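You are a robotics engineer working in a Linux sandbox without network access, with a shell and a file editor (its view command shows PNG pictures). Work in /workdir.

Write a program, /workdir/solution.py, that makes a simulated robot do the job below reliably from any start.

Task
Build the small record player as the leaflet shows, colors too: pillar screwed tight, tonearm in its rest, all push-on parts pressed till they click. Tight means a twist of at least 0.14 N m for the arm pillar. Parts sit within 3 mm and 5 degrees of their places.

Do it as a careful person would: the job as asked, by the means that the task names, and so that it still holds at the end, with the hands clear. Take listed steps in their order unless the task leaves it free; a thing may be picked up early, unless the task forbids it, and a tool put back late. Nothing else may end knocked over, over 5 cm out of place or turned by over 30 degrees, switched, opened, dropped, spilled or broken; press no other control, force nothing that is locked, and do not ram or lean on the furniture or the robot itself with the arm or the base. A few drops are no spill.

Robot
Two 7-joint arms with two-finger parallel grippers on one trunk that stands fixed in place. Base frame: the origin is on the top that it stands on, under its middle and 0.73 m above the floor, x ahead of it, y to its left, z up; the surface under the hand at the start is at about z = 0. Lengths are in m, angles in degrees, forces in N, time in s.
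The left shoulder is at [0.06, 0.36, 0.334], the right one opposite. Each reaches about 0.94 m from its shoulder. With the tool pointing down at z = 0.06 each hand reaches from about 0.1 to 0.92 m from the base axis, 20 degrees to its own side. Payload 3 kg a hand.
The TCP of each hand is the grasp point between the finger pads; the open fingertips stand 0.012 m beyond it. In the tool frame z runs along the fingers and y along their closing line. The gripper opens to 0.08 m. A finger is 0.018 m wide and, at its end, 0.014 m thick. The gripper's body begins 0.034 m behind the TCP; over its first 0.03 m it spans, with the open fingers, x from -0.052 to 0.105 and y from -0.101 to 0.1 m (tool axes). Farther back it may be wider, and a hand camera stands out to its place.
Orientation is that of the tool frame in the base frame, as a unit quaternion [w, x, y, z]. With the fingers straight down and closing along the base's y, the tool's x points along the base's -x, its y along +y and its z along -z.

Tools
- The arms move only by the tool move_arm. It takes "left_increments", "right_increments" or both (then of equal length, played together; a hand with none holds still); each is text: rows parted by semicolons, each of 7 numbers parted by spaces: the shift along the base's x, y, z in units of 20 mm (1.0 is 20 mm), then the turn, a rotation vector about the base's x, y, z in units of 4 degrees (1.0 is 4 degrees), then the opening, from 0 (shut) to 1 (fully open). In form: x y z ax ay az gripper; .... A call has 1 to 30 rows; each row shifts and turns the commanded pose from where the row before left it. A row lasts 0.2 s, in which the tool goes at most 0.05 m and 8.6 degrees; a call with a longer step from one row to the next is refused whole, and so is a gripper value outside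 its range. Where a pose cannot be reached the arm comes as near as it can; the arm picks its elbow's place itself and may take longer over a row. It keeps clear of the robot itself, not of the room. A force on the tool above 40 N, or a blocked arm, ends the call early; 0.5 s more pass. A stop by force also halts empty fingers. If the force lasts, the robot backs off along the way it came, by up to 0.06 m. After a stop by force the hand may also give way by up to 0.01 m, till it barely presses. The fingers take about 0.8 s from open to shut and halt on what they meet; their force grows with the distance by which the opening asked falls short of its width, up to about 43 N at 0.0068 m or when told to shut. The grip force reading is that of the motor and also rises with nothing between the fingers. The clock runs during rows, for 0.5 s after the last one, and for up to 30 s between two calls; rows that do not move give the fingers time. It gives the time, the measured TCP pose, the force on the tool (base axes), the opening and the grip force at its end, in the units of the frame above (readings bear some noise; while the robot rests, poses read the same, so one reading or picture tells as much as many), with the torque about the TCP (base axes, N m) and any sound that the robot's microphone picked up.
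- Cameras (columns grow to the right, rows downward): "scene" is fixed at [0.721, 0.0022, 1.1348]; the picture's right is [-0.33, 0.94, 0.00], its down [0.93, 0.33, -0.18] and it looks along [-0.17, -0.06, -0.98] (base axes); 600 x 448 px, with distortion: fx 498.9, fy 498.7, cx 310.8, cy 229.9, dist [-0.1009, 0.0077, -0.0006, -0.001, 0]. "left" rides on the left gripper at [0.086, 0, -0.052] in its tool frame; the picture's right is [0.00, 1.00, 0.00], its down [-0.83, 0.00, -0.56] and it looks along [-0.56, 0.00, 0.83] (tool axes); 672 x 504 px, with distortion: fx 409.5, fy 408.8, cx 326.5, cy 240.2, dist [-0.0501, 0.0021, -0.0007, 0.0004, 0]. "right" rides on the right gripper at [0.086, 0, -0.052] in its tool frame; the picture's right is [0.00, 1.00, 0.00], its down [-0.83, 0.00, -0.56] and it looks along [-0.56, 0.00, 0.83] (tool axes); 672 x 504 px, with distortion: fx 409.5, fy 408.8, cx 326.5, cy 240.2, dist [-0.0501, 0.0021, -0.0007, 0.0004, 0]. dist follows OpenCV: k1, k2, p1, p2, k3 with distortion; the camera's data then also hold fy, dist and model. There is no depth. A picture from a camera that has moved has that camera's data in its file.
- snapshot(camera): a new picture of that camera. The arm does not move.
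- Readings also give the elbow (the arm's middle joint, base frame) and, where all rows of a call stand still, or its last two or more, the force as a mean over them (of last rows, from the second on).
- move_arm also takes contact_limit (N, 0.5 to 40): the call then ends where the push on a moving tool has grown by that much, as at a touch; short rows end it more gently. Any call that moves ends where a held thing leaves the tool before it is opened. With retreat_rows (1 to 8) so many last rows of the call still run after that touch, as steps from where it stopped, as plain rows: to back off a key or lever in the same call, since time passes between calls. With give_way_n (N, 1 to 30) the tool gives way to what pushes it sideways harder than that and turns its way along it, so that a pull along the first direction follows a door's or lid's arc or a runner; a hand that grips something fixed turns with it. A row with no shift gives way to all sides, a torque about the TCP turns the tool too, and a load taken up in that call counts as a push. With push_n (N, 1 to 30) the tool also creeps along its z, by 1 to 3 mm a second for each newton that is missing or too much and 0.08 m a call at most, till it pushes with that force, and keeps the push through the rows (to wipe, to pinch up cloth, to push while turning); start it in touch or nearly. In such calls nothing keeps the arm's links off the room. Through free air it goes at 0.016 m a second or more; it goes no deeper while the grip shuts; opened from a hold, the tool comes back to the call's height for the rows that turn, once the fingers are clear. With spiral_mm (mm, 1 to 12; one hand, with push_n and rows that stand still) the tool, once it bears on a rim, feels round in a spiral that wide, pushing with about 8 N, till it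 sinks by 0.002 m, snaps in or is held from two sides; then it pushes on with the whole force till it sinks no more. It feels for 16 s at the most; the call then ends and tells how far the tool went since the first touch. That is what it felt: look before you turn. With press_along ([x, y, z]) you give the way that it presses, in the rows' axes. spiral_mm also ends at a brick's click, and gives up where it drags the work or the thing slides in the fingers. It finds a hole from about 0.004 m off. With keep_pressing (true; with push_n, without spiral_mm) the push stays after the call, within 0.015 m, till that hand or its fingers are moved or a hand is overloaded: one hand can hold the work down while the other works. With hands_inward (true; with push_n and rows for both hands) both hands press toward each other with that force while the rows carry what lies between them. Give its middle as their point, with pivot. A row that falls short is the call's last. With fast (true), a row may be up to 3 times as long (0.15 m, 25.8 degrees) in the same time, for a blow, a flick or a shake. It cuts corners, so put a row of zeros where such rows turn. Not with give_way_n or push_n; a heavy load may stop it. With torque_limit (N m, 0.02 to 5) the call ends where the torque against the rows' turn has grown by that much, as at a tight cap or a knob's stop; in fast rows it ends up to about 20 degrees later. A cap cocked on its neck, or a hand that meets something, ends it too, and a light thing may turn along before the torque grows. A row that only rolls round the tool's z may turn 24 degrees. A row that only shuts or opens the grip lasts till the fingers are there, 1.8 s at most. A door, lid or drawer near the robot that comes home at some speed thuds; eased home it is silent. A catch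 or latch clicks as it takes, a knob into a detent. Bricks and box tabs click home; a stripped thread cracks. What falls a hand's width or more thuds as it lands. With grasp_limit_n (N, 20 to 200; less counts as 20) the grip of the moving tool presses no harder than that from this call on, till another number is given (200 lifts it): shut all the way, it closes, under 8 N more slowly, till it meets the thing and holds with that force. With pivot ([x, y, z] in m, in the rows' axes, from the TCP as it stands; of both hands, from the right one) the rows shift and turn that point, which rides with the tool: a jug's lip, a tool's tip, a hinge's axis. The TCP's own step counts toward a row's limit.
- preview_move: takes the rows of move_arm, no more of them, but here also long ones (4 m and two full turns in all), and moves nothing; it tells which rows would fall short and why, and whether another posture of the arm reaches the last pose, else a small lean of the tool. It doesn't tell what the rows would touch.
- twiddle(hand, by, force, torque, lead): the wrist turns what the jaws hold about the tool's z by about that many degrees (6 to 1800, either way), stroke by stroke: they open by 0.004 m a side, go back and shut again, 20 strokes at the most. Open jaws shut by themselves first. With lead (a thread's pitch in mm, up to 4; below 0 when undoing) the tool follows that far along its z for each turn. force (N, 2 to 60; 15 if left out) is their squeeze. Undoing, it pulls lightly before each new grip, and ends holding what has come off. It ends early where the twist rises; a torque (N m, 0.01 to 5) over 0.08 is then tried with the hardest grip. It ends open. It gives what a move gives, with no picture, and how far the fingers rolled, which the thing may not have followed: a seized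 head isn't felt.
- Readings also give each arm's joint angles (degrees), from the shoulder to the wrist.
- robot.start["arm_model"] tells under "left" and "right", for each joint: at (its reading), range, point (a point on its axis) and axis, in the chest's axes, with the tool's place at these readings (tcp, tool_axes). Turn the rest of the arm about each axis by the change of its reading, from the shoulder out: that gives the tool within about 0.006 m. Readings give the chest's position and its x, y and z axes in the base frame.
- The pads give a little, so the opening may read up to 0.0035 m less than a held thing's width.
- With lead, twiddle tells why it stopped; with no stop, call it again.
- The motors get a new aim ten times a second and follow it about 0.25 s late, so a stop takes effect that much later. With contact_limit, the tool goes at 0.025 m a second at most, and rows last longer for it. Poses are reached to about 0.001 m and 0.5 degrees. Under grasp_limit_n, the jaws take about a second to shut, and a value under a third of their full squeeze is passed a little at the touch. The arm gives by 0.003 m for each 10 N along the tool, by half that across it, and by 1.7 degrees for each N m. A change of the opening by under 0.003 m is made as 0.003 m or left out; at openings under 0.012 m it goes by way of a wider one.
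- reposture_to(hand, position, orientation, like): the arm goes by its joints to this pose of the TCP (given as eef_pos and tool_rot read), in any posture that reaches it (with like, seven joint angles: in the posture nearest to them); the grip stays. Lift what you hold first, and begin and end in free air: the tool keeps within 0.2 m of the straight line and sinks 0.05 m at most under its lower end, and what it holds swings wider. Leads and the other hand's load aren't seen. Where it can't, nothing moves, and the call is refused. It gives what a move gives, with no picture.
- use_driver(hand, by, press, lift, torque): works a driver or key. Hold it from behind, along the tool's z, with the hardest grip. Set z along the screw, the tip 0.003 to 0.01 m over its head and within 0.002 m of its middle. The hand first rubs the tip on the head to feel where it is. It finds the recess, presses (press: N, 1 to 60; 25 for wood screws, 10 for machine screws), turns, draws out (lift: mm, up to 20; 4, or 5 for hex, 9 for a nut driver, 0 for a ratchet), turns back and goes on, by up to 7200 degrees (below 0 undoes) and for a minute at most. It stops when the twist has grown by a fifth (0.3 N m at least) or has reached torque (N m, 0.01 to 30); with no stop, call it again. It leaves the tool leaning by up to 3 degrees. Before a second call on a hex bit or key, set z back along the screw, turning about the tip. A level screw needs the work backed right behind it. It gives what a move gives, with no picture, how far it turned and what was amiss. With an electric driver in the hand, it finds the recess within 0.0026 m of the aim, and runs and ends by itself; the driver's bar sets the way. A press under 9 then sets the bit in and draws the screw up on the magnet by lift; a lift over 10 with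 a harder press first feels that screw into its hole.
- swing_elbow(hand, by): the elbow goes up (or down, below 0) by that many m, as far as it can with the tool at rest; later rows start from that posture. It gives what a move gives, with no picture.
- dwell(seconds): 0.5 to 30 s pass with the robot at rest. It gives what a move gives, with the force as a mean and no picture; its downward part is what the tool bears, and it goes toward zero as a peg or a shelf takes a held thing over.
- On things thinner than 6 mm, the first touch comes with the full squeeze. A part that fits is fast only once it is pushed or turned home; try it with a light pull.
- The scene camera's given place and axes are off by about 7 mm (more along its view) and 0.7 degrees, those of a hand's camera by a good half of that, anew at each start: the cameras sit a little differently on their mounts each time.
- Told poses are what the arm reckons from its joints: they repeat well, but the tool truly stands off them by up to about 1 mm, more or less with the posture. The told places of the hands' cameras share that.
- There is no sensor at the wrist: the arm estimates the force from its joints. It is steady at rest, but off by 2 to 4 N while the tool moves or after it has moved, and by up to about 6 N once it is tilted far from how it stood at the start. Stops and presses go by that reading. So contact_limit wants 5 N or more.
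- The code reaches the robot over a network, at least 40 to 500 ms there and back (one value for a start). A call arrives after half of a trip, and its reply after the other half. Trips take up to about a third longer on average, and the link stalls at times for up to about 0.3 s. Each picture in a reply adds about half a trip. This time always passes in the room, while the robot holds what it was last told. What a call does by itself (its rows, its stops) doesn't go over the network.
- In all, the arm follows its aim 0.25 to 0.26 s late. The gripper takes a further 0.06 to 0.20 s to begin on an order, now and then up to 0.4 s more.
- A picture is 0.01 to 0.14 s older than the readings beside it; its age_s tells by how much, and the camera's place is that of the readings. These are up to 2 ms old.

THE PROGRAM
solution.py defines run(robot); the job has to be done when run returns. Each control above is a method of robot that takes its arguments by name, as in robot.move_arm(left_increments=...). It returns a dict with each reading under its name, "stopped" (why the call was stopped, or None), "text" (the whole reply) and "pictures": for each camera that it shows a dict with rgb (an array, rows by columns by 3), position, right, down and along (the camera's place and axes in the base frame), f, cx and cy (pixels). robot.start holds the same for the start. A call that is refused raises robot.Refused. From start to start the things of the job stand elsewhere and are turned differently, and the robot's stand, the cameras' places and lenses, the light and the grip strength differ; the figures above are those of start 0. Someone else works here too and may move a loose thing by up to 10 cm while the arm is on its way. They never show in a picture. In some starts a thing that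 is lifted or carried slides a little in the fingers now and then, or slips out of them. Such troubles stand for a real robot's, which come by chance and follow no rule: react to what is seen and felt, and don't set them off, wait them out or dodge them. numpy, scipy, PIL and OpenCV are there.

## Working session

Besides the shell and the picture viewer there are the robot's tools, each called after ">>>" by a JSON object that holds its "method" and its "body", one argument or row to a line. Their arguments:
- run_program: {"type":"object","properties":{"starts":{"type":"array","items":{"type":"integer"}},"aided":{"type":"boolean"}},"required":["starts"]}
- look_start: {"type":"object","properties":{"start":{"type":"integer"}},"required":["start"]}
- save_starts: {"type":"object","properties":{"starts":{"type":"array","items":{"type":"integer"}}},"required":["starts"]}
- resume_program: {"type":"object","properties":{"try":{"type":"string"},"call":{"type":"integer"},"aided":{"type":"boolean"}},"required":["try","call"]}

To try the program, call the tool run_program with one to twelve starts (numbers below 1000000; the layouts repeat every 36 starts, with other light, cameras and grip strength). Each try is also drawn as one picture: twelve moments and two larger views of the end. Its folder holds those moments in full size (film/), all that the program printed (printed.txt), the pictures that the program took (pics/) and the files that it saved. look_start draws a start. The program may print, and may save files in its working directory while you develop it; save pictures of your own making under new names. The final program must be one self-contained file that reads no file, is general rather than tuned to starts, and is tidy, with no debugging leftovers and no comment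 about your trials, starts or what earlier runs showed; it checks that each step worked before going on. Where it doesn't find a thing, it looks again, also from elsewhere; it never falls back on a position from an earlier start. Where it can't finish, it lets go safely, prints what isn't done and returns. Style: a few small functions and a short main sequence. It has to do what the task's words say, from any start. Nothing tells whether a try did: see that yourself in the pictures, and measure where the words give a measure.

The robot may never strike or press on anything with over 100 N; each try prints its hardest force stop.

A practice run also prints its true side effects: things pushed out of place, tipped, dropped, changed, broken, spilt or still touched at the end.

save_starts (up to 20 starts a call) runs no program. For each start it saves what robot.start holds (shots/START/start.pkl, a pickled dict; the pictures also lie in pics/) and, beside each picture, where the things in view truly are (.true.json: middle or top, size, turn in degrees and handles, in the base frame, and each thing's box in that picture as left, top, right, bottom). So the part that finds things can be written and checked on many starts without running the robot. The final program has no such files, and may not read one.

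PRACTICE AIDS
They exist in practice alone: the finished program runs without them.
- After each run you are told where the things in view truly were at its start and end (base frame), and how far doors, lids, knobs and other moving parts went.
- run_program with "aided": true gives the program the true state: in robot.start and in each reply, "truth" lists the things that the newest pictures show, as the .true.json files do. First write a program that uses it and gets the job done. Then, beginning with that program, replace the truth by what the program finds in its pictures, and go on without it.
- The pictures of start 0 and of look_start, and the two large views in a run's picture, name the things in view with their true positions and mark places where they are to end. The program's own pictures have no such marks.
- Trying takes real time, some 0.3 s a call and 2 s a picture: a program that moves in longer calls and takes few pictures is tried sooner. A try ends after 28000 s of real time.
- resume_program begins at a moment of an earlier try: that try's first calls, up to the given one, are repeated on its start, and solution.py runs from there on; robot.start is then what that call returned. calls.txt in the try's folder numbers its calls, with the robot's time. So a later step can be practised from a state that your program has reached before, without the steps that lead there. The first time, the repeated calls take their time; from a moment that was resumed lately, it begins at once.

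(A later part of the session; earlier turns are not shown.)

>>> {"method": "run_program", "body": {
  "starts": [72,74,77,80,83,121,197,202,207,211],
  "aided": true
}}

```text
start 72: the program ran to its end; ended at 3037 s after 1247 calls; force stops 1, the hardest at 40 N; side effects: none; picture: runs/024_start72/film.png
truly, at the start (base frame, m): idler wheel middle [0.608, -0.34, 0.014], turned 90.0 degrees; bearing bush middle [0.609, -0.425, 0.02], turned 50.0 degrees; player platter middle [0.389, -0.347, 0.031], turned 90.0 degrees; record weight middle [0.652, -0.255, 0.018], turned -91.0 degrees; kit tonearm middle [0.397, 0.172, 0.02], turned 90.0 degrees; counterweight middle [0.635, 0.34, 0.016], turned -65.0 degrees; speaker unit middle [0.416, 0.357, 0.02], turned -27.0 degrees; motor pulley middle [0.646, -0.398, 0.016], turned -144.0 degrees; idler cap middle [0.402, -0.461, 0.006], turned 35.0 degrees; arm pillar middle [0.613, 0.011, 0.023], turned 57.0 degrees; arm rest middle [0.489, 0.37, 0.008], turned 68.0 degrees; pivot cap middle [0.547, 0.237, 0.016], turned -33.0 degrees; speaker grille middle [0.576, 0.366, 0.015], turned -99.0 degrees; ribbed knob middle [0.591, 0.177, 0.019], turned 77.0 degrees; ribbed knob middle [0.356, 0.231, 0.019], turned 133.0 degrees; player plinth middle [0.466, -0.05, 0.058], turned 90.0 degrees
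truly, at the end (base frame, m): player platter middle [0.466, -0.121, 0.07], turned 84.0 degrees; record weight middle [0.466, -0.12, 0.101], turned -120.0 degrees; kit tonearm middle [0.453, 0.007, 0.085], turned 90.0 degrees; counterweight middle [0.378, 0.007, 0.088], turned -163.0 degrees; arm pillar middle [0.411, 0.007, 0.073], turned -39.0 degrees; arm rest middle [0.486, 0.007, 0.061], turned -90.0 degrees; pivot cap middle [0.411, 0.007, 0.098], turned -23.0 degrees; speaker grille middle [0.426, 0.076, 0.054], turned -84.0 degrees; ribbed knob middle [0.521, 0.048, 0.055], turned 77.0 degrees; ribbed knob middle [0.52, 0.094, 0.055], turned 132.0 degrees; address label middle [0.36, -0.56, 0.077], turned 90.0 degrees; label feeder middle [0.334, -0.56, 0.04], turned 90.0 degrees; red shorts middle [0.296, 0.529, 0.034], its own corners (two of the hem, then the upper outer ends) [[0.342, 0.519, 0.001], [0.333, 0.648, 0.001], [0.229, 0.647, 0.005], [0.203, 0.499, 0.002]], the middle of its top edge [0.276, 0.605, 0.001], 18% lying open; treat box middle [0.502, -0.605, 0.018], turned 93.0 degrees; small brown carton right top flap middle [0.405, -0.76, 0.006], turned to -0.0 degrees (shut 90.0, open 0.0); small brown carton back top flap middle [0.401, -0.79, 0.013], turned to 0.0 degrees (shut 90.0, open 0.0)
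truly, parts that move: small brown carton right top flap turns from 90 (shut) to 0 (open) degrees: -0 at the start, -0 to -0 on the way, -0 at the end; small brown carton back top flap turns from 90 (shut) to 0 (open) degrees: 0 at the start, 0 to 0 on the way, 0 at the end

start 74: the program ran to its end; ended at 2553 s after 1207 calls; force stops 0; side effects: none; picture: runs/024_start74/film.png
truly, at the start (base frame, m): idler wheel middle [0.676, -0.381, 0.014], turned 35.0 degrees; bearing bush middle [0.515, -0.237, 0.02], turned -4.0 degrees; player platter middle [0.383, -0.312, 0.031], turned -90.0 degrees; record weight middle [0.584, -0.344, 0.018], turned 33.0 degrees; kit tonearm middle [0.433, 0.24, 0.02], turned -70.0 degrees; counterweight middle [0.459, 0.378, 0.016], turned 162.0 degrees; speaker unit middle [0.384, 0.42, 0.021], turned 22.0 degrees; motor pulley middle [0.557, -0.253, 0.016], turned 9.0 degrees; idler cap middle [0.702, -0.222, 0.014], turned 106.0 degrees; arm pillar middle [0.669, -0.114, 0.023], turned -158.0 degrees; arm rest middle [0.428, 0.34, 0.017], turned -149.0 degrees; pivot cap middle [0.692, 0.27, 0.016], turned 76.0 degrees; speaker grille middle [0.567, 0.405, 0.017], turned 134.0 degrees; ribbed knob middle [0.647, 0.209, 0.019], turned 107.0 degrees; ribbed knob middle [0.695, 0.087, 0.019], turned 82.0 degrees; player plinth middle [0.516, 0.0, 0.058], turned 90.0 degrees
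truly, at the end (base frame, m): player platter middle [0.515, -0.071, 0.07], turned -91.0 degrees; record weight middle [0.515, -0.072, 0.101], turned 43.0 degrees; kit tonearm middle [0.502, 0.056, 0.085], turned 91.0 degrees; counterweight middle [0.426, 0.056, 0.088], turned 163.0 degrees; arm pillar middle [0.459, 0.056, 0.073], turned 134.0 degrees; arm rest middle [0.534, 0.057, 0.061], turned 90.0 degrees; pivot cap middle [0.459, 0.056, 0.098], turned 73.0 degrees; speaker grille middle [0.473, 0.125, 0.054], turned -22.0 degrees; ribbed knob middle [0.569, 0.098, 0.055], turned 129.0 degrees; ribbed knob middle [0.568, 0.144, 0.055], turned 107.0 degrees; address label middle [0.41, -0.51, 0.077], turned 90.0 degrees; red shorts middle [0.346, 0.579, 0.034], its own corners (two of the hem, then the upper outer ends) [[0.392, 0.569, 0.001], [0.383, 0.698, 0.001], [0.279, 0.697, 0.005], [0.253, 0.549, 0.002]], the middle of its top edge [0.326, 0.655, 0.001], 18% lying open; label feeder middle [0.384, -0.51, 0.04], turned 90.0 degrees; carton leaflet middle [0.191, -0.83, 0.135], turned 90.0 degrees; small brown carton back top flap middle [0.451, -0.74, 0.013], turned to 0.0 degrees (shut 90.0, open 0.0); treat box middle [0.552, -0.555, 0.018], turned 93.0 degrees
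truly, parts that move: small brown carton back top flap turns from 90 (shut) to 0 (open) degrees: 0 at the start, 0 to 0 on the way, 0 at the end

start 77: the program ran to its end; ended at 2285 s after 1078 calls; force stops 0; side effects: none; picture: runs/024_start77/film.png
truly, at the start (base frame, m): idler wheel middle [0.691, -0.451, 0.014], turned 131.0 degrees; bearing bush middle [0.757, -0.308, 0.02], turned -30.0 degrees; player platter middle [0.489, -0.397, 0.031], turned 90.0 degrees; record weight middle [0.632, -0.383, 0.018], turned -179.0 degrees; kit tonearm middle [0.487, 0.116, 0.02], turned -102.0 degrees; counterweight middle [0.747, 0.264, 0.016], turned 33.0 degrees; speaker unit middle [0.67, 0.319, 0.021], turned -168.0 degrees; motor pulley middle [0.702, -0.331, 0.016], turned 178.0 degrees; idler cap middle [0.626, -0.445, 0.014], turned 107.0 degrees; arm pillar middle [0.706, 0.023, 0.023], turned 152.0 degrees; arm rest middle [0.38, 0.287, 0.008], turned -35.0 degrees; pivot cap middle [0.728, 0.151, 0.016], turned 21.0 degrees; speaker grille middle [0.544, 0.248, 0.018], turned -144.0 degrees; ribbed knob middle [0.689, 0.114, 0.019], turned 42.0 degrees; ribbed knob middle [0.56, 0.171, 0.019], turned 167.0 degrees; player plinth middle [0.566, -0.1, 0.058], turned 90.0 degrees
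truly, at the end (base frame, m): player platter middle [0.566, -0.172, 0.07], turned 73.0 degrees; record weight middle [0.566, -0.172, 0.101], turned 176.0 degrees; kit tonearm middle [0.554, -0.044, 0.085], turned 91.0 degrees; counterweight middle [0.478, -0.045, 0.088], turned 31.0 degrees; arm pillar middle [0.511, -0.044, 0.073], turned 13.0 degrees; arm rest middle [0.586, -0.044, 0.061], turned -89.0 degrees; pivot cap middle [0.511, -0.044, 0.098], turned 15.0 degrees; speaker grille middle [0.525, 0.025, 0.054], turned -171.0 degrees; ribbed knob middle [0.621, -0.003, 0.055], turned 59.0 degrees; ribbed knob middle [0.62, 0.043, 0.055], turned 175.0 degrees; address label middle [0.46, -0.61, 0.077], turned 90.0 degrees; label feeder middle [0.434, -0.61, 0.04], turned 90.0 degrees; red shorts middle [0.396, 0.479, 0.034], its own corners (two of the hem, then the upper outer ends) [[0.442, 0.469, 0.001], [0.433, 0.598, 0.001], [0.329, 0.597, 0.005], [0.303, 0.449, 0.002]], the middle of its top edge [0.376, 0.555, 0.001], 18% lying open; carton leaflet middle [0.241, -0.93, 0.135], turned 90.0 degrees; small brown carton right top flap middle [0.505, -0.81, 0.006], turned to -0.0 degrees (shut 90.0, open 0.0); treat box middle [0.602, -0.655, 0.018], turned 93.0 degrees
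truly, parts that move: small brown carton right top flap turns from 90 (shut) to 0 (open) degrees: -0 at the start, -0 to -0 on the way, -0 at the end

start 80: the program ran to its end; ended at 2325 s after 1115 calls; force stops 1, the hardest at 70 N; side effects: none; picture: runs/024_start80/film.png
truly, at the start (base frame, m): idler wheel middle [0.576, -0.183, 0.014], turned -58.0 degrees; bearing bush middle [0.708, 0.019, 0.02], turned -48.0 degrees; player platter middle [0.385, -0.278, 0.031], turned 102.0 degrees; record weight middle [0.565, -0.273, 0.018], turned -92.0 degrees; kit tonearm middle [0.447, 0.272, 0.02], turned 90.0 degrees; counterweight middle [0.645, 0.429, 0.016], turned 133.0 degrees; speaker unit middle [0.64, 0.52, 0.013], turned -100.0 degrees; motor pulley middle [0.724, -0.18, 0.007], turned -2.0 degrees; idler cap middle [0.656, -0.078, 0.014], turned -18.0 degrees; arm pillar middle [0.676, 0.179, 0.023], turned 159.0 degrees; arm rest middle [0.367, 0.381, 0.017], turned -1.0 degrees; pivot cap middle [0.366, 0.333, 0.016], turned 173.0 degrees; speaker grille middle [0.481, 0.425, 0.018], turned -134.0 degrees; ribbed knob middle [0.632, 0.265, 0.019], turned 170.0 degrees; ribbed knob middle [0.645, 0.335, 0.019], turned -85.0 degrees; player plinth middle [0.516, 0.05, 0.058], turned 90.0 degrees
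truly, at the end (base frame, m): player platter middle [0.516, -0.022, 0.07], turned 99.0 degrees; record weight middle [0.516, -0.022, 0.101], turned -92.0 degrees; kit tonearm middle [0.503, 0.106, 0.085], turned 91.0 degrees; counterweight middle [0.428, 0.105, 0.088], turned 136.0 degrees; arm pillar middle [0.46, 0.106, 0.073], turned -38.0 degrees; arm rest middle [0.535, 0.106, 0.061], turned -90.0 degrees; pivot cap middle [0.46, 0.106, 0.098], turned -116.0 degrees; speaker grille middle [0.475, 0.175, 0.054], turned -140.0 degrees; ribbed knob middle [0.57, 0.147, 0.055], turned -173.0 degrees; ribbed knob middle [0.57, 0.193, 0.055], turned -88.0 degrees; red shorts middle [0.346, 0.629, 0.034], its own corners (two of the hem, then the upper outer ends) [[0.392, 0.619, 0.001], [0.383, 0.748, 0.001], [0.279, 0.747, 0.005], [0.253, 0.599, 0.002]], the middle of its top edge [0.326, 0.705, 0.001], 18% lying open; address label middle [0.41, -0.46, 0.077], turned 90.0 degrees; carton leaflet middle [0.191, -0.78, 0.135], turned 90.0 degrees; label feeder middle [0.384, -0.46, 0.04], turned 90.0 degrees; small brown carton back top flap middle [0.451, -0.69, 0.013], turned to 0.0 degrees (shut 90.0, open 0.0); small brown carton back wall middle [0.54, -0.69, 0.013], turned to 178.0 degrees (shut 90.0, open 0.0)
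truly, parts that move: small brown carton back top flap turns from 90 (shut) to 0 (open) degrees: 0 at the start, 0 to 0 on the way, 0 at the end; small brown carton back wall turns from 90 (shut) to 0 (open) degrees: 178 at the start, 178 to 178 on the way, 178 at the end

start 83: the program ran to its end; ended at 2209 s after 1082 calls; force stops 0; side effects: none; picture: runs/024_start83/film.png
truly, at the start (base frame, m): idler wheel middle [0.706, -0.18, 0.014], turned -35.0 degrees; bearing bush middle [0.666, -0.259, 0.02], turned 96.0 degrees; player platter middle [0.439, -0.297, 0.031], turned 90.0 degrees; record weight middle [0.593, -0.267, 0.018], turned -168.0 degrees; kit tonearm middle [0.447, 0.222, 0.02], turned 90.0 degrees; counterweight middle [0.627, 0.339, 0.016], turned 78.0 degrees; speaker unit middle [0.573, 0.441, 0.013], turned 126.0 degrees; motor pulley middle [0.693, -0.051, 0.016], turned -124.0 degrees; idler cap middle [0.671, -0.365, 0.014], turned 161.0 degrees; arm pillar middle [0.39, 0.274, 0.023], turned 127.0 degrees; arm rest middle [0.466, 0.393, 0.017], turned -86.0 degrees; pivot cap middle [0.703, 0.245, 0.016], turned 1.0 degrees; speaker grille middle [0.468, 0.314, 0.018], turned 0.0 degrees; ribbed knob middle [0.577, 0.225, 0.019], turned -87.0 degrees; ribbed knob middle [0.681, 0.157, 0.019], turned 167.0 degrees; player plinth middle [0.516, 0.0, 0.058], turned 90.0 degrees
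truly, at the end (base frame, m): player platter middle [0.516, -0.072, 0.07], turned -128.0 degrees; record weight middle [0.516, -0.072, 0.101], turned -141.0 degrees; kit tonearm middle [0.503, 0.056, 0.085], turned 91.0 degrees; counterweight middle [0.428, 0.055, 0.088], turned 77.0 degrees; arm pillar middle [0.461, 0.055, 0.073], turned -74.0 degrees; arm rest middle [0.536, 0.055, 0.061], turned -90.0 degrees; pivot cap middle [0.461, 0.055, 0.098], turned -6.0 degrees; speaker grille middle [0.476, 0.124, 0.054], turned -58.0 degrees; ribbed knob middle [0.571, 0.096, 0.055], turned -33.0 degrees; ribbed knob middle [0.571, 0.142, 0.055], turned 177.0 degrees; address label middle [0.41, -0.51, 0.077], turned 90.0 degrees; red shorts middle [0.346, 0.579, 0.034], its own corners (two of the hem, then the upper outer ends) [[0.392, 0.569, 0.001], [0.383, 0.698, 0.001], [0.279, 0.697, 0.005], [0.253, 0.549, 0.002]], the middle of its top edge [0.326, 0.655, 0.001], 18% lying open; label feeder middle [0.384, -0.51, 0.04], turned 90.0 degrees; carton leaflet middle [0.191, -0.83, 0.135], turned 90.0 degrees; small brown carton right top flap middle [0.455, -0.71, 0.006], turned to -0.0 degrees (shut 90.0, open 0.0); small brown carton back top flap middle [0.451, -0.74, 0.013], turned to 0.0 degrees (shut 90.0, open 0.0)
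truly, parts that move: small brown carton right top flap turns from 90 (shut) to 0 (open) degrees: -0 at the start, -0 to -0 on the way, -0 at the end; small brown carton back top flap turns from 90 (shut) to 0 (open) degrees: 0 at the start, 0 to 0 on the way, 0 at the end

start 121: the program ran to its end; ended at 2332 s after 1152 calls; force stops 0; side effects: none; picture: runs/024_start121/film.png
truly, at the start (base frame, m): idler wheel middle [0.656, -0.303, 0.014], turned 144.0 degrees; bearing bush middle [0.645, -0.061, 0.02], turned -31.0 degrees; player platter middle [0.439, -0.297, 0.031], turned 90.0 degrees; record weight middle [0.569, -0.372, 0.018], turned 104.0 degrees; kit tonearm middle [0.398, 0.241, 0.02], turned 93.0 degrees; counterweight middle [0.52, 0.379, 0.016], turned -167.0 degrees; speaker unit middle [0.65, 0.416, 0.018], turned 61.0 degrees; motor pulley middle [0.456, -0.411, 0.008], turned 138.0 degrees; idler cap middle [0.626, -0.22, 0.014], turned 128.0 degrees; arm pillar middle [0.702, 0.32, 0.023], turned 129.0 degrees; arm rest middle [0.596, 0.337, 0.017], turned 115.0 degrees; pivot cap middle [0.668, 0.221, 0.016], turned -101.0 degrees; speaker grille middle [0.325, 0.356, 0.014], turned 145.0 degrees; ribbed knob middle [0.617, 0.226, 0.019], turned 3.0 degrees; ribbed knob middle [0.719, 0.424, 0.012], turned 163.0 degrees; player plinth middle [0.516, 0.0, 0.058], turned 90.0 degrees
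truly, at the end (base frame, m): player platter middle [0.516, -0.072, 0.07], turned -119.0 degrees; record weight middle [0.515, -0.072, 0.101], turned 98.0 degrees; kit tonearm middle [0.503, 0.057, 0.085], turned 91.0 degrees; counterweight middle [0.428, 0.056, 0.088], turned -164.0 degrees; arm pillar middle [0.46, 0.056, 0.073], turned -122.0 degrees; arm rest middle [0.535, 0.056, 0.061], turned -90.0 degrees; pivot cap middle [0.461, 0.056, 0.099], turned -107.0 degrees; speaker grille middle [0.475, 0.125, 0.054], turned 141.0 degrees; ribbed knob middle [0.57, 0.097, 0.055], turned 21.0 degrees; ribbed knob middle [0.57, 0.143, 0.055], turned 70.0 degrees; address label middle [0.41, -0.51, 0.077], turned 90.0 degrees; red shorts middle [0.346, 0.579, 0.034], its own corners (two of the hem, then the upper outer ends) [[0.392, 0.569, 0.001], [0.383, 0.698, 0.001], [0.279, 0.697, 0.005], [0.253, 0.549, 0.002]], the middle of its top edge [0.326, 0.655, 0.001], 18% lying open; label feeder middle [0.384, -0.51, 0.04], turned 90.0 degrees; carton leaflet middle [0.191, -0.83, 0.135], turned 90.0 degrees; small brown carton back top flap middle [0.451, -0.74, 0.013], turned to 0.0 degrees (shut 90.0, open 0.0); treat box middle [0.552, -0.555, 0.018], turned 93.0 degrees
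truly, parts that move: small brown carton back top flap turns from 90 (shut) to 0 (open) degrees: 0 at the start, 0 to 0 on the way, 0 at the end

start 197: the program ran to its end; ended at 3693 s after 1468 calls; force stops 0; side effects: none; picture: runs/024_start197/film.png
truly, at the start (base frame, m): idler wheel middle [0.756, -0.318, 0.014], turned -81.0 degrees; bearing bush middle [0.413, 0.068, 0.02], turned 34.0 degrees; player platter middle [0.489, -0.247, 0.031], turned 90.0 degrees; record weight middle [0.664, -0.32, 0.018], turned 65.0 degrees; kit tonearm middle [0.497, 0.272, 0.02], turned 90.0 degrees; counterweight middle [0.47, 0.444, 0.016], turned -87.0 degrees; speaker unit middle [0.538, 0.51, 0.013], turned -53.0 degrees; motor pulley middle [0.756, -0.176, 0.016], turned -72.0 degrees; idler cap middle [0.708, 0.119, 0.014], turned -65.0 degrees; arm pillar middle [0.667, 0.323, 0.023], turned -55.0 degrees; arm rest middle [0.429, 0.432, 0.017], turned -87.0 degrees; pivot cap middle [0.591, 0.323, 0.016], turned -172.0 degrees; speaker grille middle [0.716, 0.408, 0.018], turned 91.0 degrees; ribbed knob middle [0.669, 0.278, 0.019], turned 24.0 degrees; ribbed knob middle [0.454, 0.333, 0.019], turned -88.0 degrees; player plinth middle [0.566, 0.05, 0.058], turned 90.0 degrees
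truly, at the end (base frame, m): player platter middle [0.566, -0.022, 0.07], turned 84.0 degrees; record weight middle [0.566, -0.022, 0.101], turned 61.0 degrees; kit tonearm middle [0.554, 0.106, 0.085], turned 91.0 degrees; counterweight middle [0.479, 0.104, 0.088], turned -38.0 degrees; arm pillar middle [0.511, 0.106, 0.073], turned 168.0 degrees; arm rest middle [0.586, 0.106, 0.061], turned 91.0 degrees; pivot cap middle [0.511, 0.106, 0.098], turned -161.0 degrees; speaker grille middle [0.526, 0.175, 0.054], turned 92.0 degrees; ribbed knob middle [0.621, 0.147, 0.055], turned 25.0 degrees; ribbed knob middle [0.621, 0.193, 0.055], turned -95.0 degrees; carton leaflet middle [0.241, -0.78, 0.135], turned 90.0 degrees; red shorts middle [0.396, 0.629, 0.034], its own corners (two of the hem, then the upper outer ends) [[0.442, 0.619, 0.001], [0.433, 0.748, 0.001], [0.329, 0.747, 0.005], [0.303, 0.599, 0.002]], the middle of its top edge [0.376, 0.705, 0.001], 18% lying open; address label middle [0.46, -0.46, 0.077], turned 90.0 degrees; label feeder middle [0.434, -0.46, 0.04], turned 90.0 degrees; small brown carton back top flap middle [0.501, -0.69, 0.013], turned to 0.0 degrees (shut 90.0, open 0.0); small brown carton back wall middle [0.59, -0.69, 0.013], turned to 178.0 degrees (shut 90.0, open 0.0)
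truly, parts that move: small brown carton back top flap turns from 90 (shut) to 0 (open) degrees: 0 at the start, 0 to 0 on the way, 0 at the end; small brown carton back wall turns from 90 (shut) to 0 (open) degrees: 178 at the start, 178 to 178 on the way, 178 at the end

start 202: the program ran to its end; ended at 5329 s after 2172 calls; force stops 0; side effects: none; picture: runs/024_start202/film.png
truly, at the start (base frame, m): idler wheel middle [0.657, -0.262, 0.014], turned 116.0 degrees; bearing bush middle [0.652, -0.091, 0.02], turned 54.0 degrees; player platter middle [0.439, -0.397, 0.031], turned 90.0 degrees; record weight middle [0.688, -0.187, 0.018], turned 84.0 degrees; kit tonearm middle [0.391, 0.113, 0.02], turned 178.0 degrees; counterweight middle [0.42, 0.287, 0.016], turned -42.0 degrees; speaker unit middle [0.504, 0.222, 0.022], turned 105.0 degrees; motor pulley middle [0.64, -0.164, 0.016], turned 174.0 degrees; idler cap middle [0.644, -0.047, 0.014], turned 30.0 degrees; arm pillar middle [0.707, 0.139, 0.023], turned 17.0 degrees; arm rest middle [0.623, 0.23, 0.017], turned 164.0 degrees; speaker grille middle [0.338, 0.293, 0.014], turned 35.0 degrees; ribbed knob middle [0.645, 0.084, 0.019], turned 65.0 degrees; ribbed knob middle [0.589, 0.146, 0.019], turned -172.0 degrees; player plinth middle [0.516, -0.1, 0.058], turned 90.0 degrees; brown project board middle [0.531, -0.1, 0.012], turned 90.0 degrees
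truly, at the end (base frame, m): player platter middle [0.515, -0.171, 0.07], turned 84.0 degrees; record weight middle [0.515, -0.172, 0.101], turned 3.0 degrees; kit tonearm middle [0.629, 0.053, 0.018], turned 112.0 degrees; counterweight middle [0.42, 0.287, 0.016], turned -42.0 degrees; arm pillar middle [0.46, -0.043, 0.073], turned 166.0 degrees; arm rest middle [0.535, -0.043, 0.061], turned -90.0 degrees; pivot cap middle [0.387, -0.032, 0.016], turned 140.0 degrees; speaker grille middle [0.475, 0.026, 0.054], turned 165.0 degrees; ribbed knob middle [0.57, -0.002, 0.055], turned 114.0 degrees; ribbed knob middle [0.569, 0.044, 0.055], turned 14.0 degrees; address label middle [0.41, -0.61, 0.077], turned 90.0 degrees; label feeder middle [0.384, -0.61, 0.04], turned 90.0 degrees; red shorts middle [0.346, 0.479, 0.034], its own corners (two of the hem, then the upper outer ends) [[0.392, 0.469, 0.001], [0.383, 0.598, 0.001], [0.279, 0.597, 0.005], [0.253, 0.449, 0.002]], the middle of its top edge [0.326, 0.555, 0.001], 18% lying open; treat box middle [0.552, -0.655, 0.018], turned 93.0 degrees; toy fish middle [0.553, -0.565, 0.013], turned 175.0 degrees; small brown carton right top flap middle [0.455, -0.81, 0.006], turned to -0.0 degrees (shut 90.0, open 0.0)
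truly, parts that move: small brown carton right top flap turns from 90 (shut) to 0 (open) degrees: -0 at the start, -0 to -0 on the way, -0 at the end
not built: ['tonearm', 'counterweight', 'pivot cap']

start 207: the program ran to its end; ended at 4121 s after 1769 calls; force stops 1, the hardest at 40 N; side effects: none; picture: runs/024_start207/film.png
truly, at the start (base frame, m): idler wheel middle [0.753, -0.037, 0.014], turned -126.0 degrees; bearing bush middle [0.439, -0.106, 0.02], turned -24.0 degrees; player platter middle [0.489, -0.247, 0.031], turned 90.0 degrees; record weight middle [0.747, -0.216, 0.018], turned -105.0 degrees; kit tonearm middle [0.432, 0.168, 0.02], turned -6.0 degrees; counterweight middle [0.587, 0.464, 0.007], turned 112.0 degrees; speaker unit middle [0.748, 0.462, 0.018], turned 33.0 degrees; motor pulley middle [0.693, -0.078, 0.016], turned -22.0 degrees; idler cap middle [0.708, -0.358, 0.009], turned -85.0 degrees; arm pillar middle [0.494, 0.285, 0.023], turned -52.0 degrees; arm rest middle [0.443, 0.41, 0.017], turned -102.0 degrees; pivot cap middle [0.63, 0.339, 0.016], turned -41.0 degrees; speaker grille middle [0.713, 0.365, 0.018], turned 45.0 degrees; ribbed knob middle [0.693, 0.207, 0.019], turned 9.0 degrees; ribbed knob middle [0.559, 0.298, 0.019], turned 105.0 degrees; player plinth middle [0.566, 0.05, 0.058], turned 90.0 degrees
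truly, at the end (base frame, m): player platter middle [0.566, -0.022, 0.07], turned -8.0 degrees; record weight middle [0.566, -0.022, 0.101], turned -153.0 degrees; kit tonearm middle [0.521, -0.01, 0.081], turned -89.0 degrees; counterweight middle [0.587, 0.464, 0.007], turned 112.0 degrees; arm pillar middle [0.511, 0.106, 0.073], turned -138.0 degrees; arm rest middle [0.586, 0.106, 0.061], turned -89.0 degrees; pivot cap middle [0.63, 0.339, 0.016], turned -41.0 degrees; speaker grille middle [0.526, 0.175, 0.054], turned 48.0 degrees; ribbed knob middle [0.621, 0.147, 0.055], turned 56.0 degrees; ribbed knob middle [0.621, 0.193, 0.055], turned 112.0 degrees; carton leaflet middle [0.241, -0.78, 0.135], turned 90.0 degrees; red shorts middle [0.396, 0.629, 0.034], its own corners (two of the hem, then the upper outer ends) [[0.442, 0.619, 0.001], [0.433, 0.748, 0.001], [0.329, 0.747, 0.005], [0.303, 0.599, 0.002]], the middle of its top edge [0.376, 0.705, 0.001], 18% lying open; address label middle [0.46, -0.46, 0.077], turned 90.0 degrees; label feeder middle [0.434, -0.46, 0.04], turned 90.0 degrees; small brown carton back top flap middle [0.501, -0.69, 0.013], turned to 0.0 degrees (shut 90.0, open 0.0); small brown carton right top flap middle [0.505, -0.66, 0.006], turned to -0.0 degrees (shut 90.0, open 0.0)
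truly, parts that move: small brown carton back top flap turns from 90 (shut) to 0 (open) degrees: 0 at the start, 0 to 0 on the way, 0 at the end; small brown carton right top flap turns from 90 (shut) to 0 (open) degrees: -0 at the start, -0 to -0 on the way, -0 at the end
not built: ['tonearm', 'counterweight', 'pivot cap']

start 211: the program ran to its end; ended at 2413 s after 1042 calls; force stops 1, the hardest at 41 N; side effects: none; picture: runs/024_start211/film.png
truly, at the start (base frame, m): idler wheel middle [0.728, -0.223, 0.014], turned -57.0 degrees; bearing bush middle [0.42, -0.225, 0.02], turned 49.0 degrees; player platter middle [0.489, -0.447, 0.031], turned 90.0 degrees; record weight middle [0.648, -0.383, 0.018], turned -99.0 degrees; kit tonearm middle [0.459, 0.091, 0.02], turned -86.0 degrees; counterweight middle [0.747, 0.207, 0.016], turned 81.0 degrees; speaker unit middle [0.559, 0.259, 0.019], turned -112.0 degrees; motor pulley middle [0.685, -0.301, 0.016], turned 169.0 degrees; idler cap middle [0.718, -0.456, 0.014], turned -55.0 degrees; arm pillar middle [0.757, 0.165, 0.023], turned 161.0 degrees; arm rest middle [0.429, 0.218, 0.017], turned 43.0 degrees; pivot cap middle [0.744, -0.005, 0.016], turned -30.0 degrees; speaker grille middle [0.653, 0.304, 0.009], turned 160.0 degrees; ribbed knob middle [0.58, 0.066, 0.019], turned -119.0 degrees; ribbed knob middle [0.723, -0.133, 0.019], turned -173.0 degrees; player plinth middle [0.566, -0.15, 0.058], turned 90.0 degrees
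truly, at the end (base frame, m): player platter middle [0.566, -0.222, 0.07], turned 89.0 degrees; record weight middle [0.566, -0.223, 0.101], turned -101.0 degrees; kit tonearm middle [0.553, -0.095, 0.085], turned 90.0 degrees; counterweight middle [0.479, -0.095, 0.088], turned 90.0 degrees; arm pillar middle [0.511, -0.094, 0.073], turned 104.0 degrees; arm rest middle [0.586, -0.094, 0.061], turned 90.0 degrees; pivot cap middle [0.511, -0.094, 0.098], turned -29.0 degrees; speaker grille middle [0.525, -0.025, 0.054], turned 166.0 degrees; ribbed knob middle [0.62, -0.053, 0.055], turned -121.0 degrees; ribbed knob middle [0.62, -0.007, 0.055], turned -131.0 degrees; address label middle [0.46, -0.66, 0.077], turned 90.0 degrees; label feeder middle [0.434, -0.66, 0.04], turned 90.0 degrees; red shorts middle [0.396, 0.429, 0.034], its own corners (two of the hem, then the upper outer ends) [[0.442, 0.419, 0.001], [0.433, 0.548, 0.001], [0.329, 0.547, 0.005], [0.303, 0.399, 0.002]], the middle of its top edge [0.376, 0.505, 0.001], 18% lying open; toy fish middle [0.603, -0.615, 0.013], turned 175.0 degrees; treat box middle [0.602, -0.705, 0.018], turned 93.0 degrees
```

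```bash
cd /workdir; ./mk final; cp solution.py final_v3.py
for f in runs/024*/log.txt; do echo "## $(echo $f | cut -d/ -f2)"; awk '/^====/{if(s)print p": "s; p=$2" "$3; s=""; d=0} /^DROPPED/{s=s" DROP"} /^locate/&&s{match($0,/ t[0-9]+ y/); s=s" ["$3 substr($0,RSTART,RLENGTH-2)"]"} /^survey/{s=s" S"} /^PRINT/&&!/DROPPED/{m=$0; sub(/PRINT Trying again: /,"",m); gsub(/the /,"",m); s=s" !"substr(m,length(m)-11)} /^FAILED/{s=s" FAILED"} END{if(s)print p": "s}' $f | cut -c1-330; done; grep -h "limit at" runs/024_start80/log.txt | cut -c1-250
```

```text
1388 solution.py
## 024_start121
motor pulley:  DROP S [1.19 t90] [1.25 t0]
platter #285:  DROP S [0.88 t15] !nto its seat [1.12 t22]
arm pillar:  DROP S [1.21 t90] [1.04 t0]
tonearm #629:  DROP S [1.22 t0] !measured one S [1.22 t0] [1.19 t3]
## 024_start197
bearing bush:  DROP S [1.49 t0]
motor pulley:  DROP S [1.32 t90] [1.29 t0]
idler wheel:  DROP S [1.55 t0]
arm rest:  DROP S [1.11 t90] [1.15 t90] [0.96 t0]
arm pillar:  DROP S !where it was S !where it was S [0.68 t90] !t arm pillar [0.71 t90] !for left arm [0.70 t90] !t arm pillar S !where it was S !where it was !where it was S [0.69 t0] ! on its seat !where it was [1.07 t0]
tonearm #1097:  DROP S [1.31 t0]
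## 024_start202
record weight:  DROP S [1.25 t90] [1.37 t90] [1.50 t0]
tonearm #535:  DROP S !where it was S !where it was S !where it was S !where it was S !where it was S !where it was S !where it was S !where it was S !where it was S !where it was S !where it was S !where it was S !where it was S !t to be seen S !t to be seen S !where it was S !where it was S !where it was S !where it was FAILED
orange knob:  !where it was S !where it was S !where it was S !where it was S !where it was S !where it was S !where it was S !where it was S !where it was S [0.75 t0]
white knob:  !nto its seat [1.40 t0]
grille #2052:  DROP S [1.19 t0]
## 024_start207
motor pulley:  DROP S [1.26 t90] [1.16 t90] [1.24 t0]
idler wheel:  DROP S [1.50 t0]
platter #402:  !measured one [1.55 t0] DROP S [0.78 t8] !nto its seat [0.84 t11] !y to platter [0.92 t15]
record weight:  DROP S [1.41 t32]
tonearm #820:  DROP S !t to be seen S !where it was S !where it was S !where it was S !where it was S [0.74 t0] !nto its seat [0.76 t0] ! get tonearm [0.74 t0] ! get tonearm S [0.76 t0] ! get tonearm [0.78 t0] ! get tonearm [0.74 t0] ! get tonearm S [0.74 t0] ! get tonearm [0.77 t0] ! get tonearm [0.78 t0] !nto its seat S [0.75 
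## 024_start211
bearing bush:  DROP S [1.42 t0]
platter #313:  DROP S [1.57 t0]
arm pillar:  DROP S [1.07 t0]
tonearm #649:  DROP S [1.09 t0]
## 024_start72
idler cap:  DROP S [1.34 t0]
arm rest:  DROP S [1.05 t0]
tonearm #609:  DROP S [1.22 t0]
counterweight #703:  DROP S [1.35 t0]
pivot cap:  DROP S [1.23 t90] [1.36 t0]
speaker #934:  DROP S [1.38 t0]
white knob:  DROP S [1.46 t0]
## 024_start74
motor pulley:  DROP S [1.31 t90] [1.28 t0]
idler wheel:  !where it was [1.51 t0]
arm rest:  DROP S [1.13 t87] [1.10 t88] [1.01 t1]
arm pillar:  DROP S [1.31 t90] [1.16 t0]
tonearm #705:  DROP S [1.24 t0]
grille #1040:  DROP S [1.10 t180] [1.22 t90] [1.27 t0]
## 024_start77
platter #239:  DROP S [1.48 t0]
arm rest:  DROP S [1.10 t90] [0.98 t0]
arm pillar:  DROP S [1.17 t90] [1.19 t0]
tonearm #641:  DROP S [1.22 t0] !y to tonearm [1.23 t0] !y to tonearm [1.24 t0]
grille #955:  DROP S [1.36 t0]
## 024_start80
motor pulley:  !measured one S [1.25 t90] !measured one S [1.22 t90] [1.25 t0]
idler wheel:  !measured one S [1.46 t0]
tonearm #681:  DROP S [1.21 t0]
pivot cap:  DROP S [1.38 t0]
## 024_start83
motor pulley:  DROP S [1.30 t90] [1.23 t0]
platter #315:  DROP S [0.76 t9] !nto its seat [1.39 t14]
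record weight:  DROP S [1.51 t0]
tonearm #683:  DROP S [1.29 t0]
white knob:  DROP S [1.27 t0]
   #64 r move {'push_n': 10, 'spiral_mm': 4, 'press_along': [0, 0, -1]} p[514.9 -21.7  73.2] w21.1 F[ 0.   0.7 -0.4] Tz0.03 the right tool went since the first touch: [-0.0018, -0.0004, -0.0575] / stopped in row 10 (right hand): the force on the tool
```

```bash
cd /workdir && ls && wc -l src/* && cat mk
```

```text
cal1.py
dev.py
e1.py
ed.py
exp1.py
exp2.py
exphead.py
explib.py
final_v1.py
final_v2.py
final_v3.py
fp.py
lg
m1.py
meas.py
mk
pics
rp.py
runs
shots
sm
solution.py
src
src_ctx5
src_ctx6
src_ctx7
src_ctx8
src_ctx9
st.py
start0
sv.py
t1.py
t2.py
t_cal.py
t_clut.py
t_col.py
t_cream.py
t_drop.py
t_find.py
t_find2.py
t_hard.py
t_ik.py
t_ik2.py
t_leaf.py
t_moved.py
t_p2.py
t_peak.py
t_plan.py
t_prof.py
t_q3.py
t_rest.py
t_show.py
t_sprof.py
tmp
tools.py
x_drag.py
x_dropper.py
x_urge.py
  123 src/a_geometry.py
   75 src/b_kit.py
  180 src/c_vision.py
   49 src/d_terrain.py
  187 src/e_arm.py
  231 src/f_search.py
  130 src/g_bench.py
  159 src/h_plan.py
  254 src/i_skills.py
   94 src/z_debug.py
 1482 total
#!/bin/bash
cd /workdir
if [ "$1" = final ]; then cat src/[a-y]_*.py > solution.py; else cat src/[a-z]_*.py $1 > solution.py; fi
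python -m pyflakes solution.py 2>/dev/null | head; python -c "import ast;ast.parse(open('solution.py').read())" && wc -l solution.py
```

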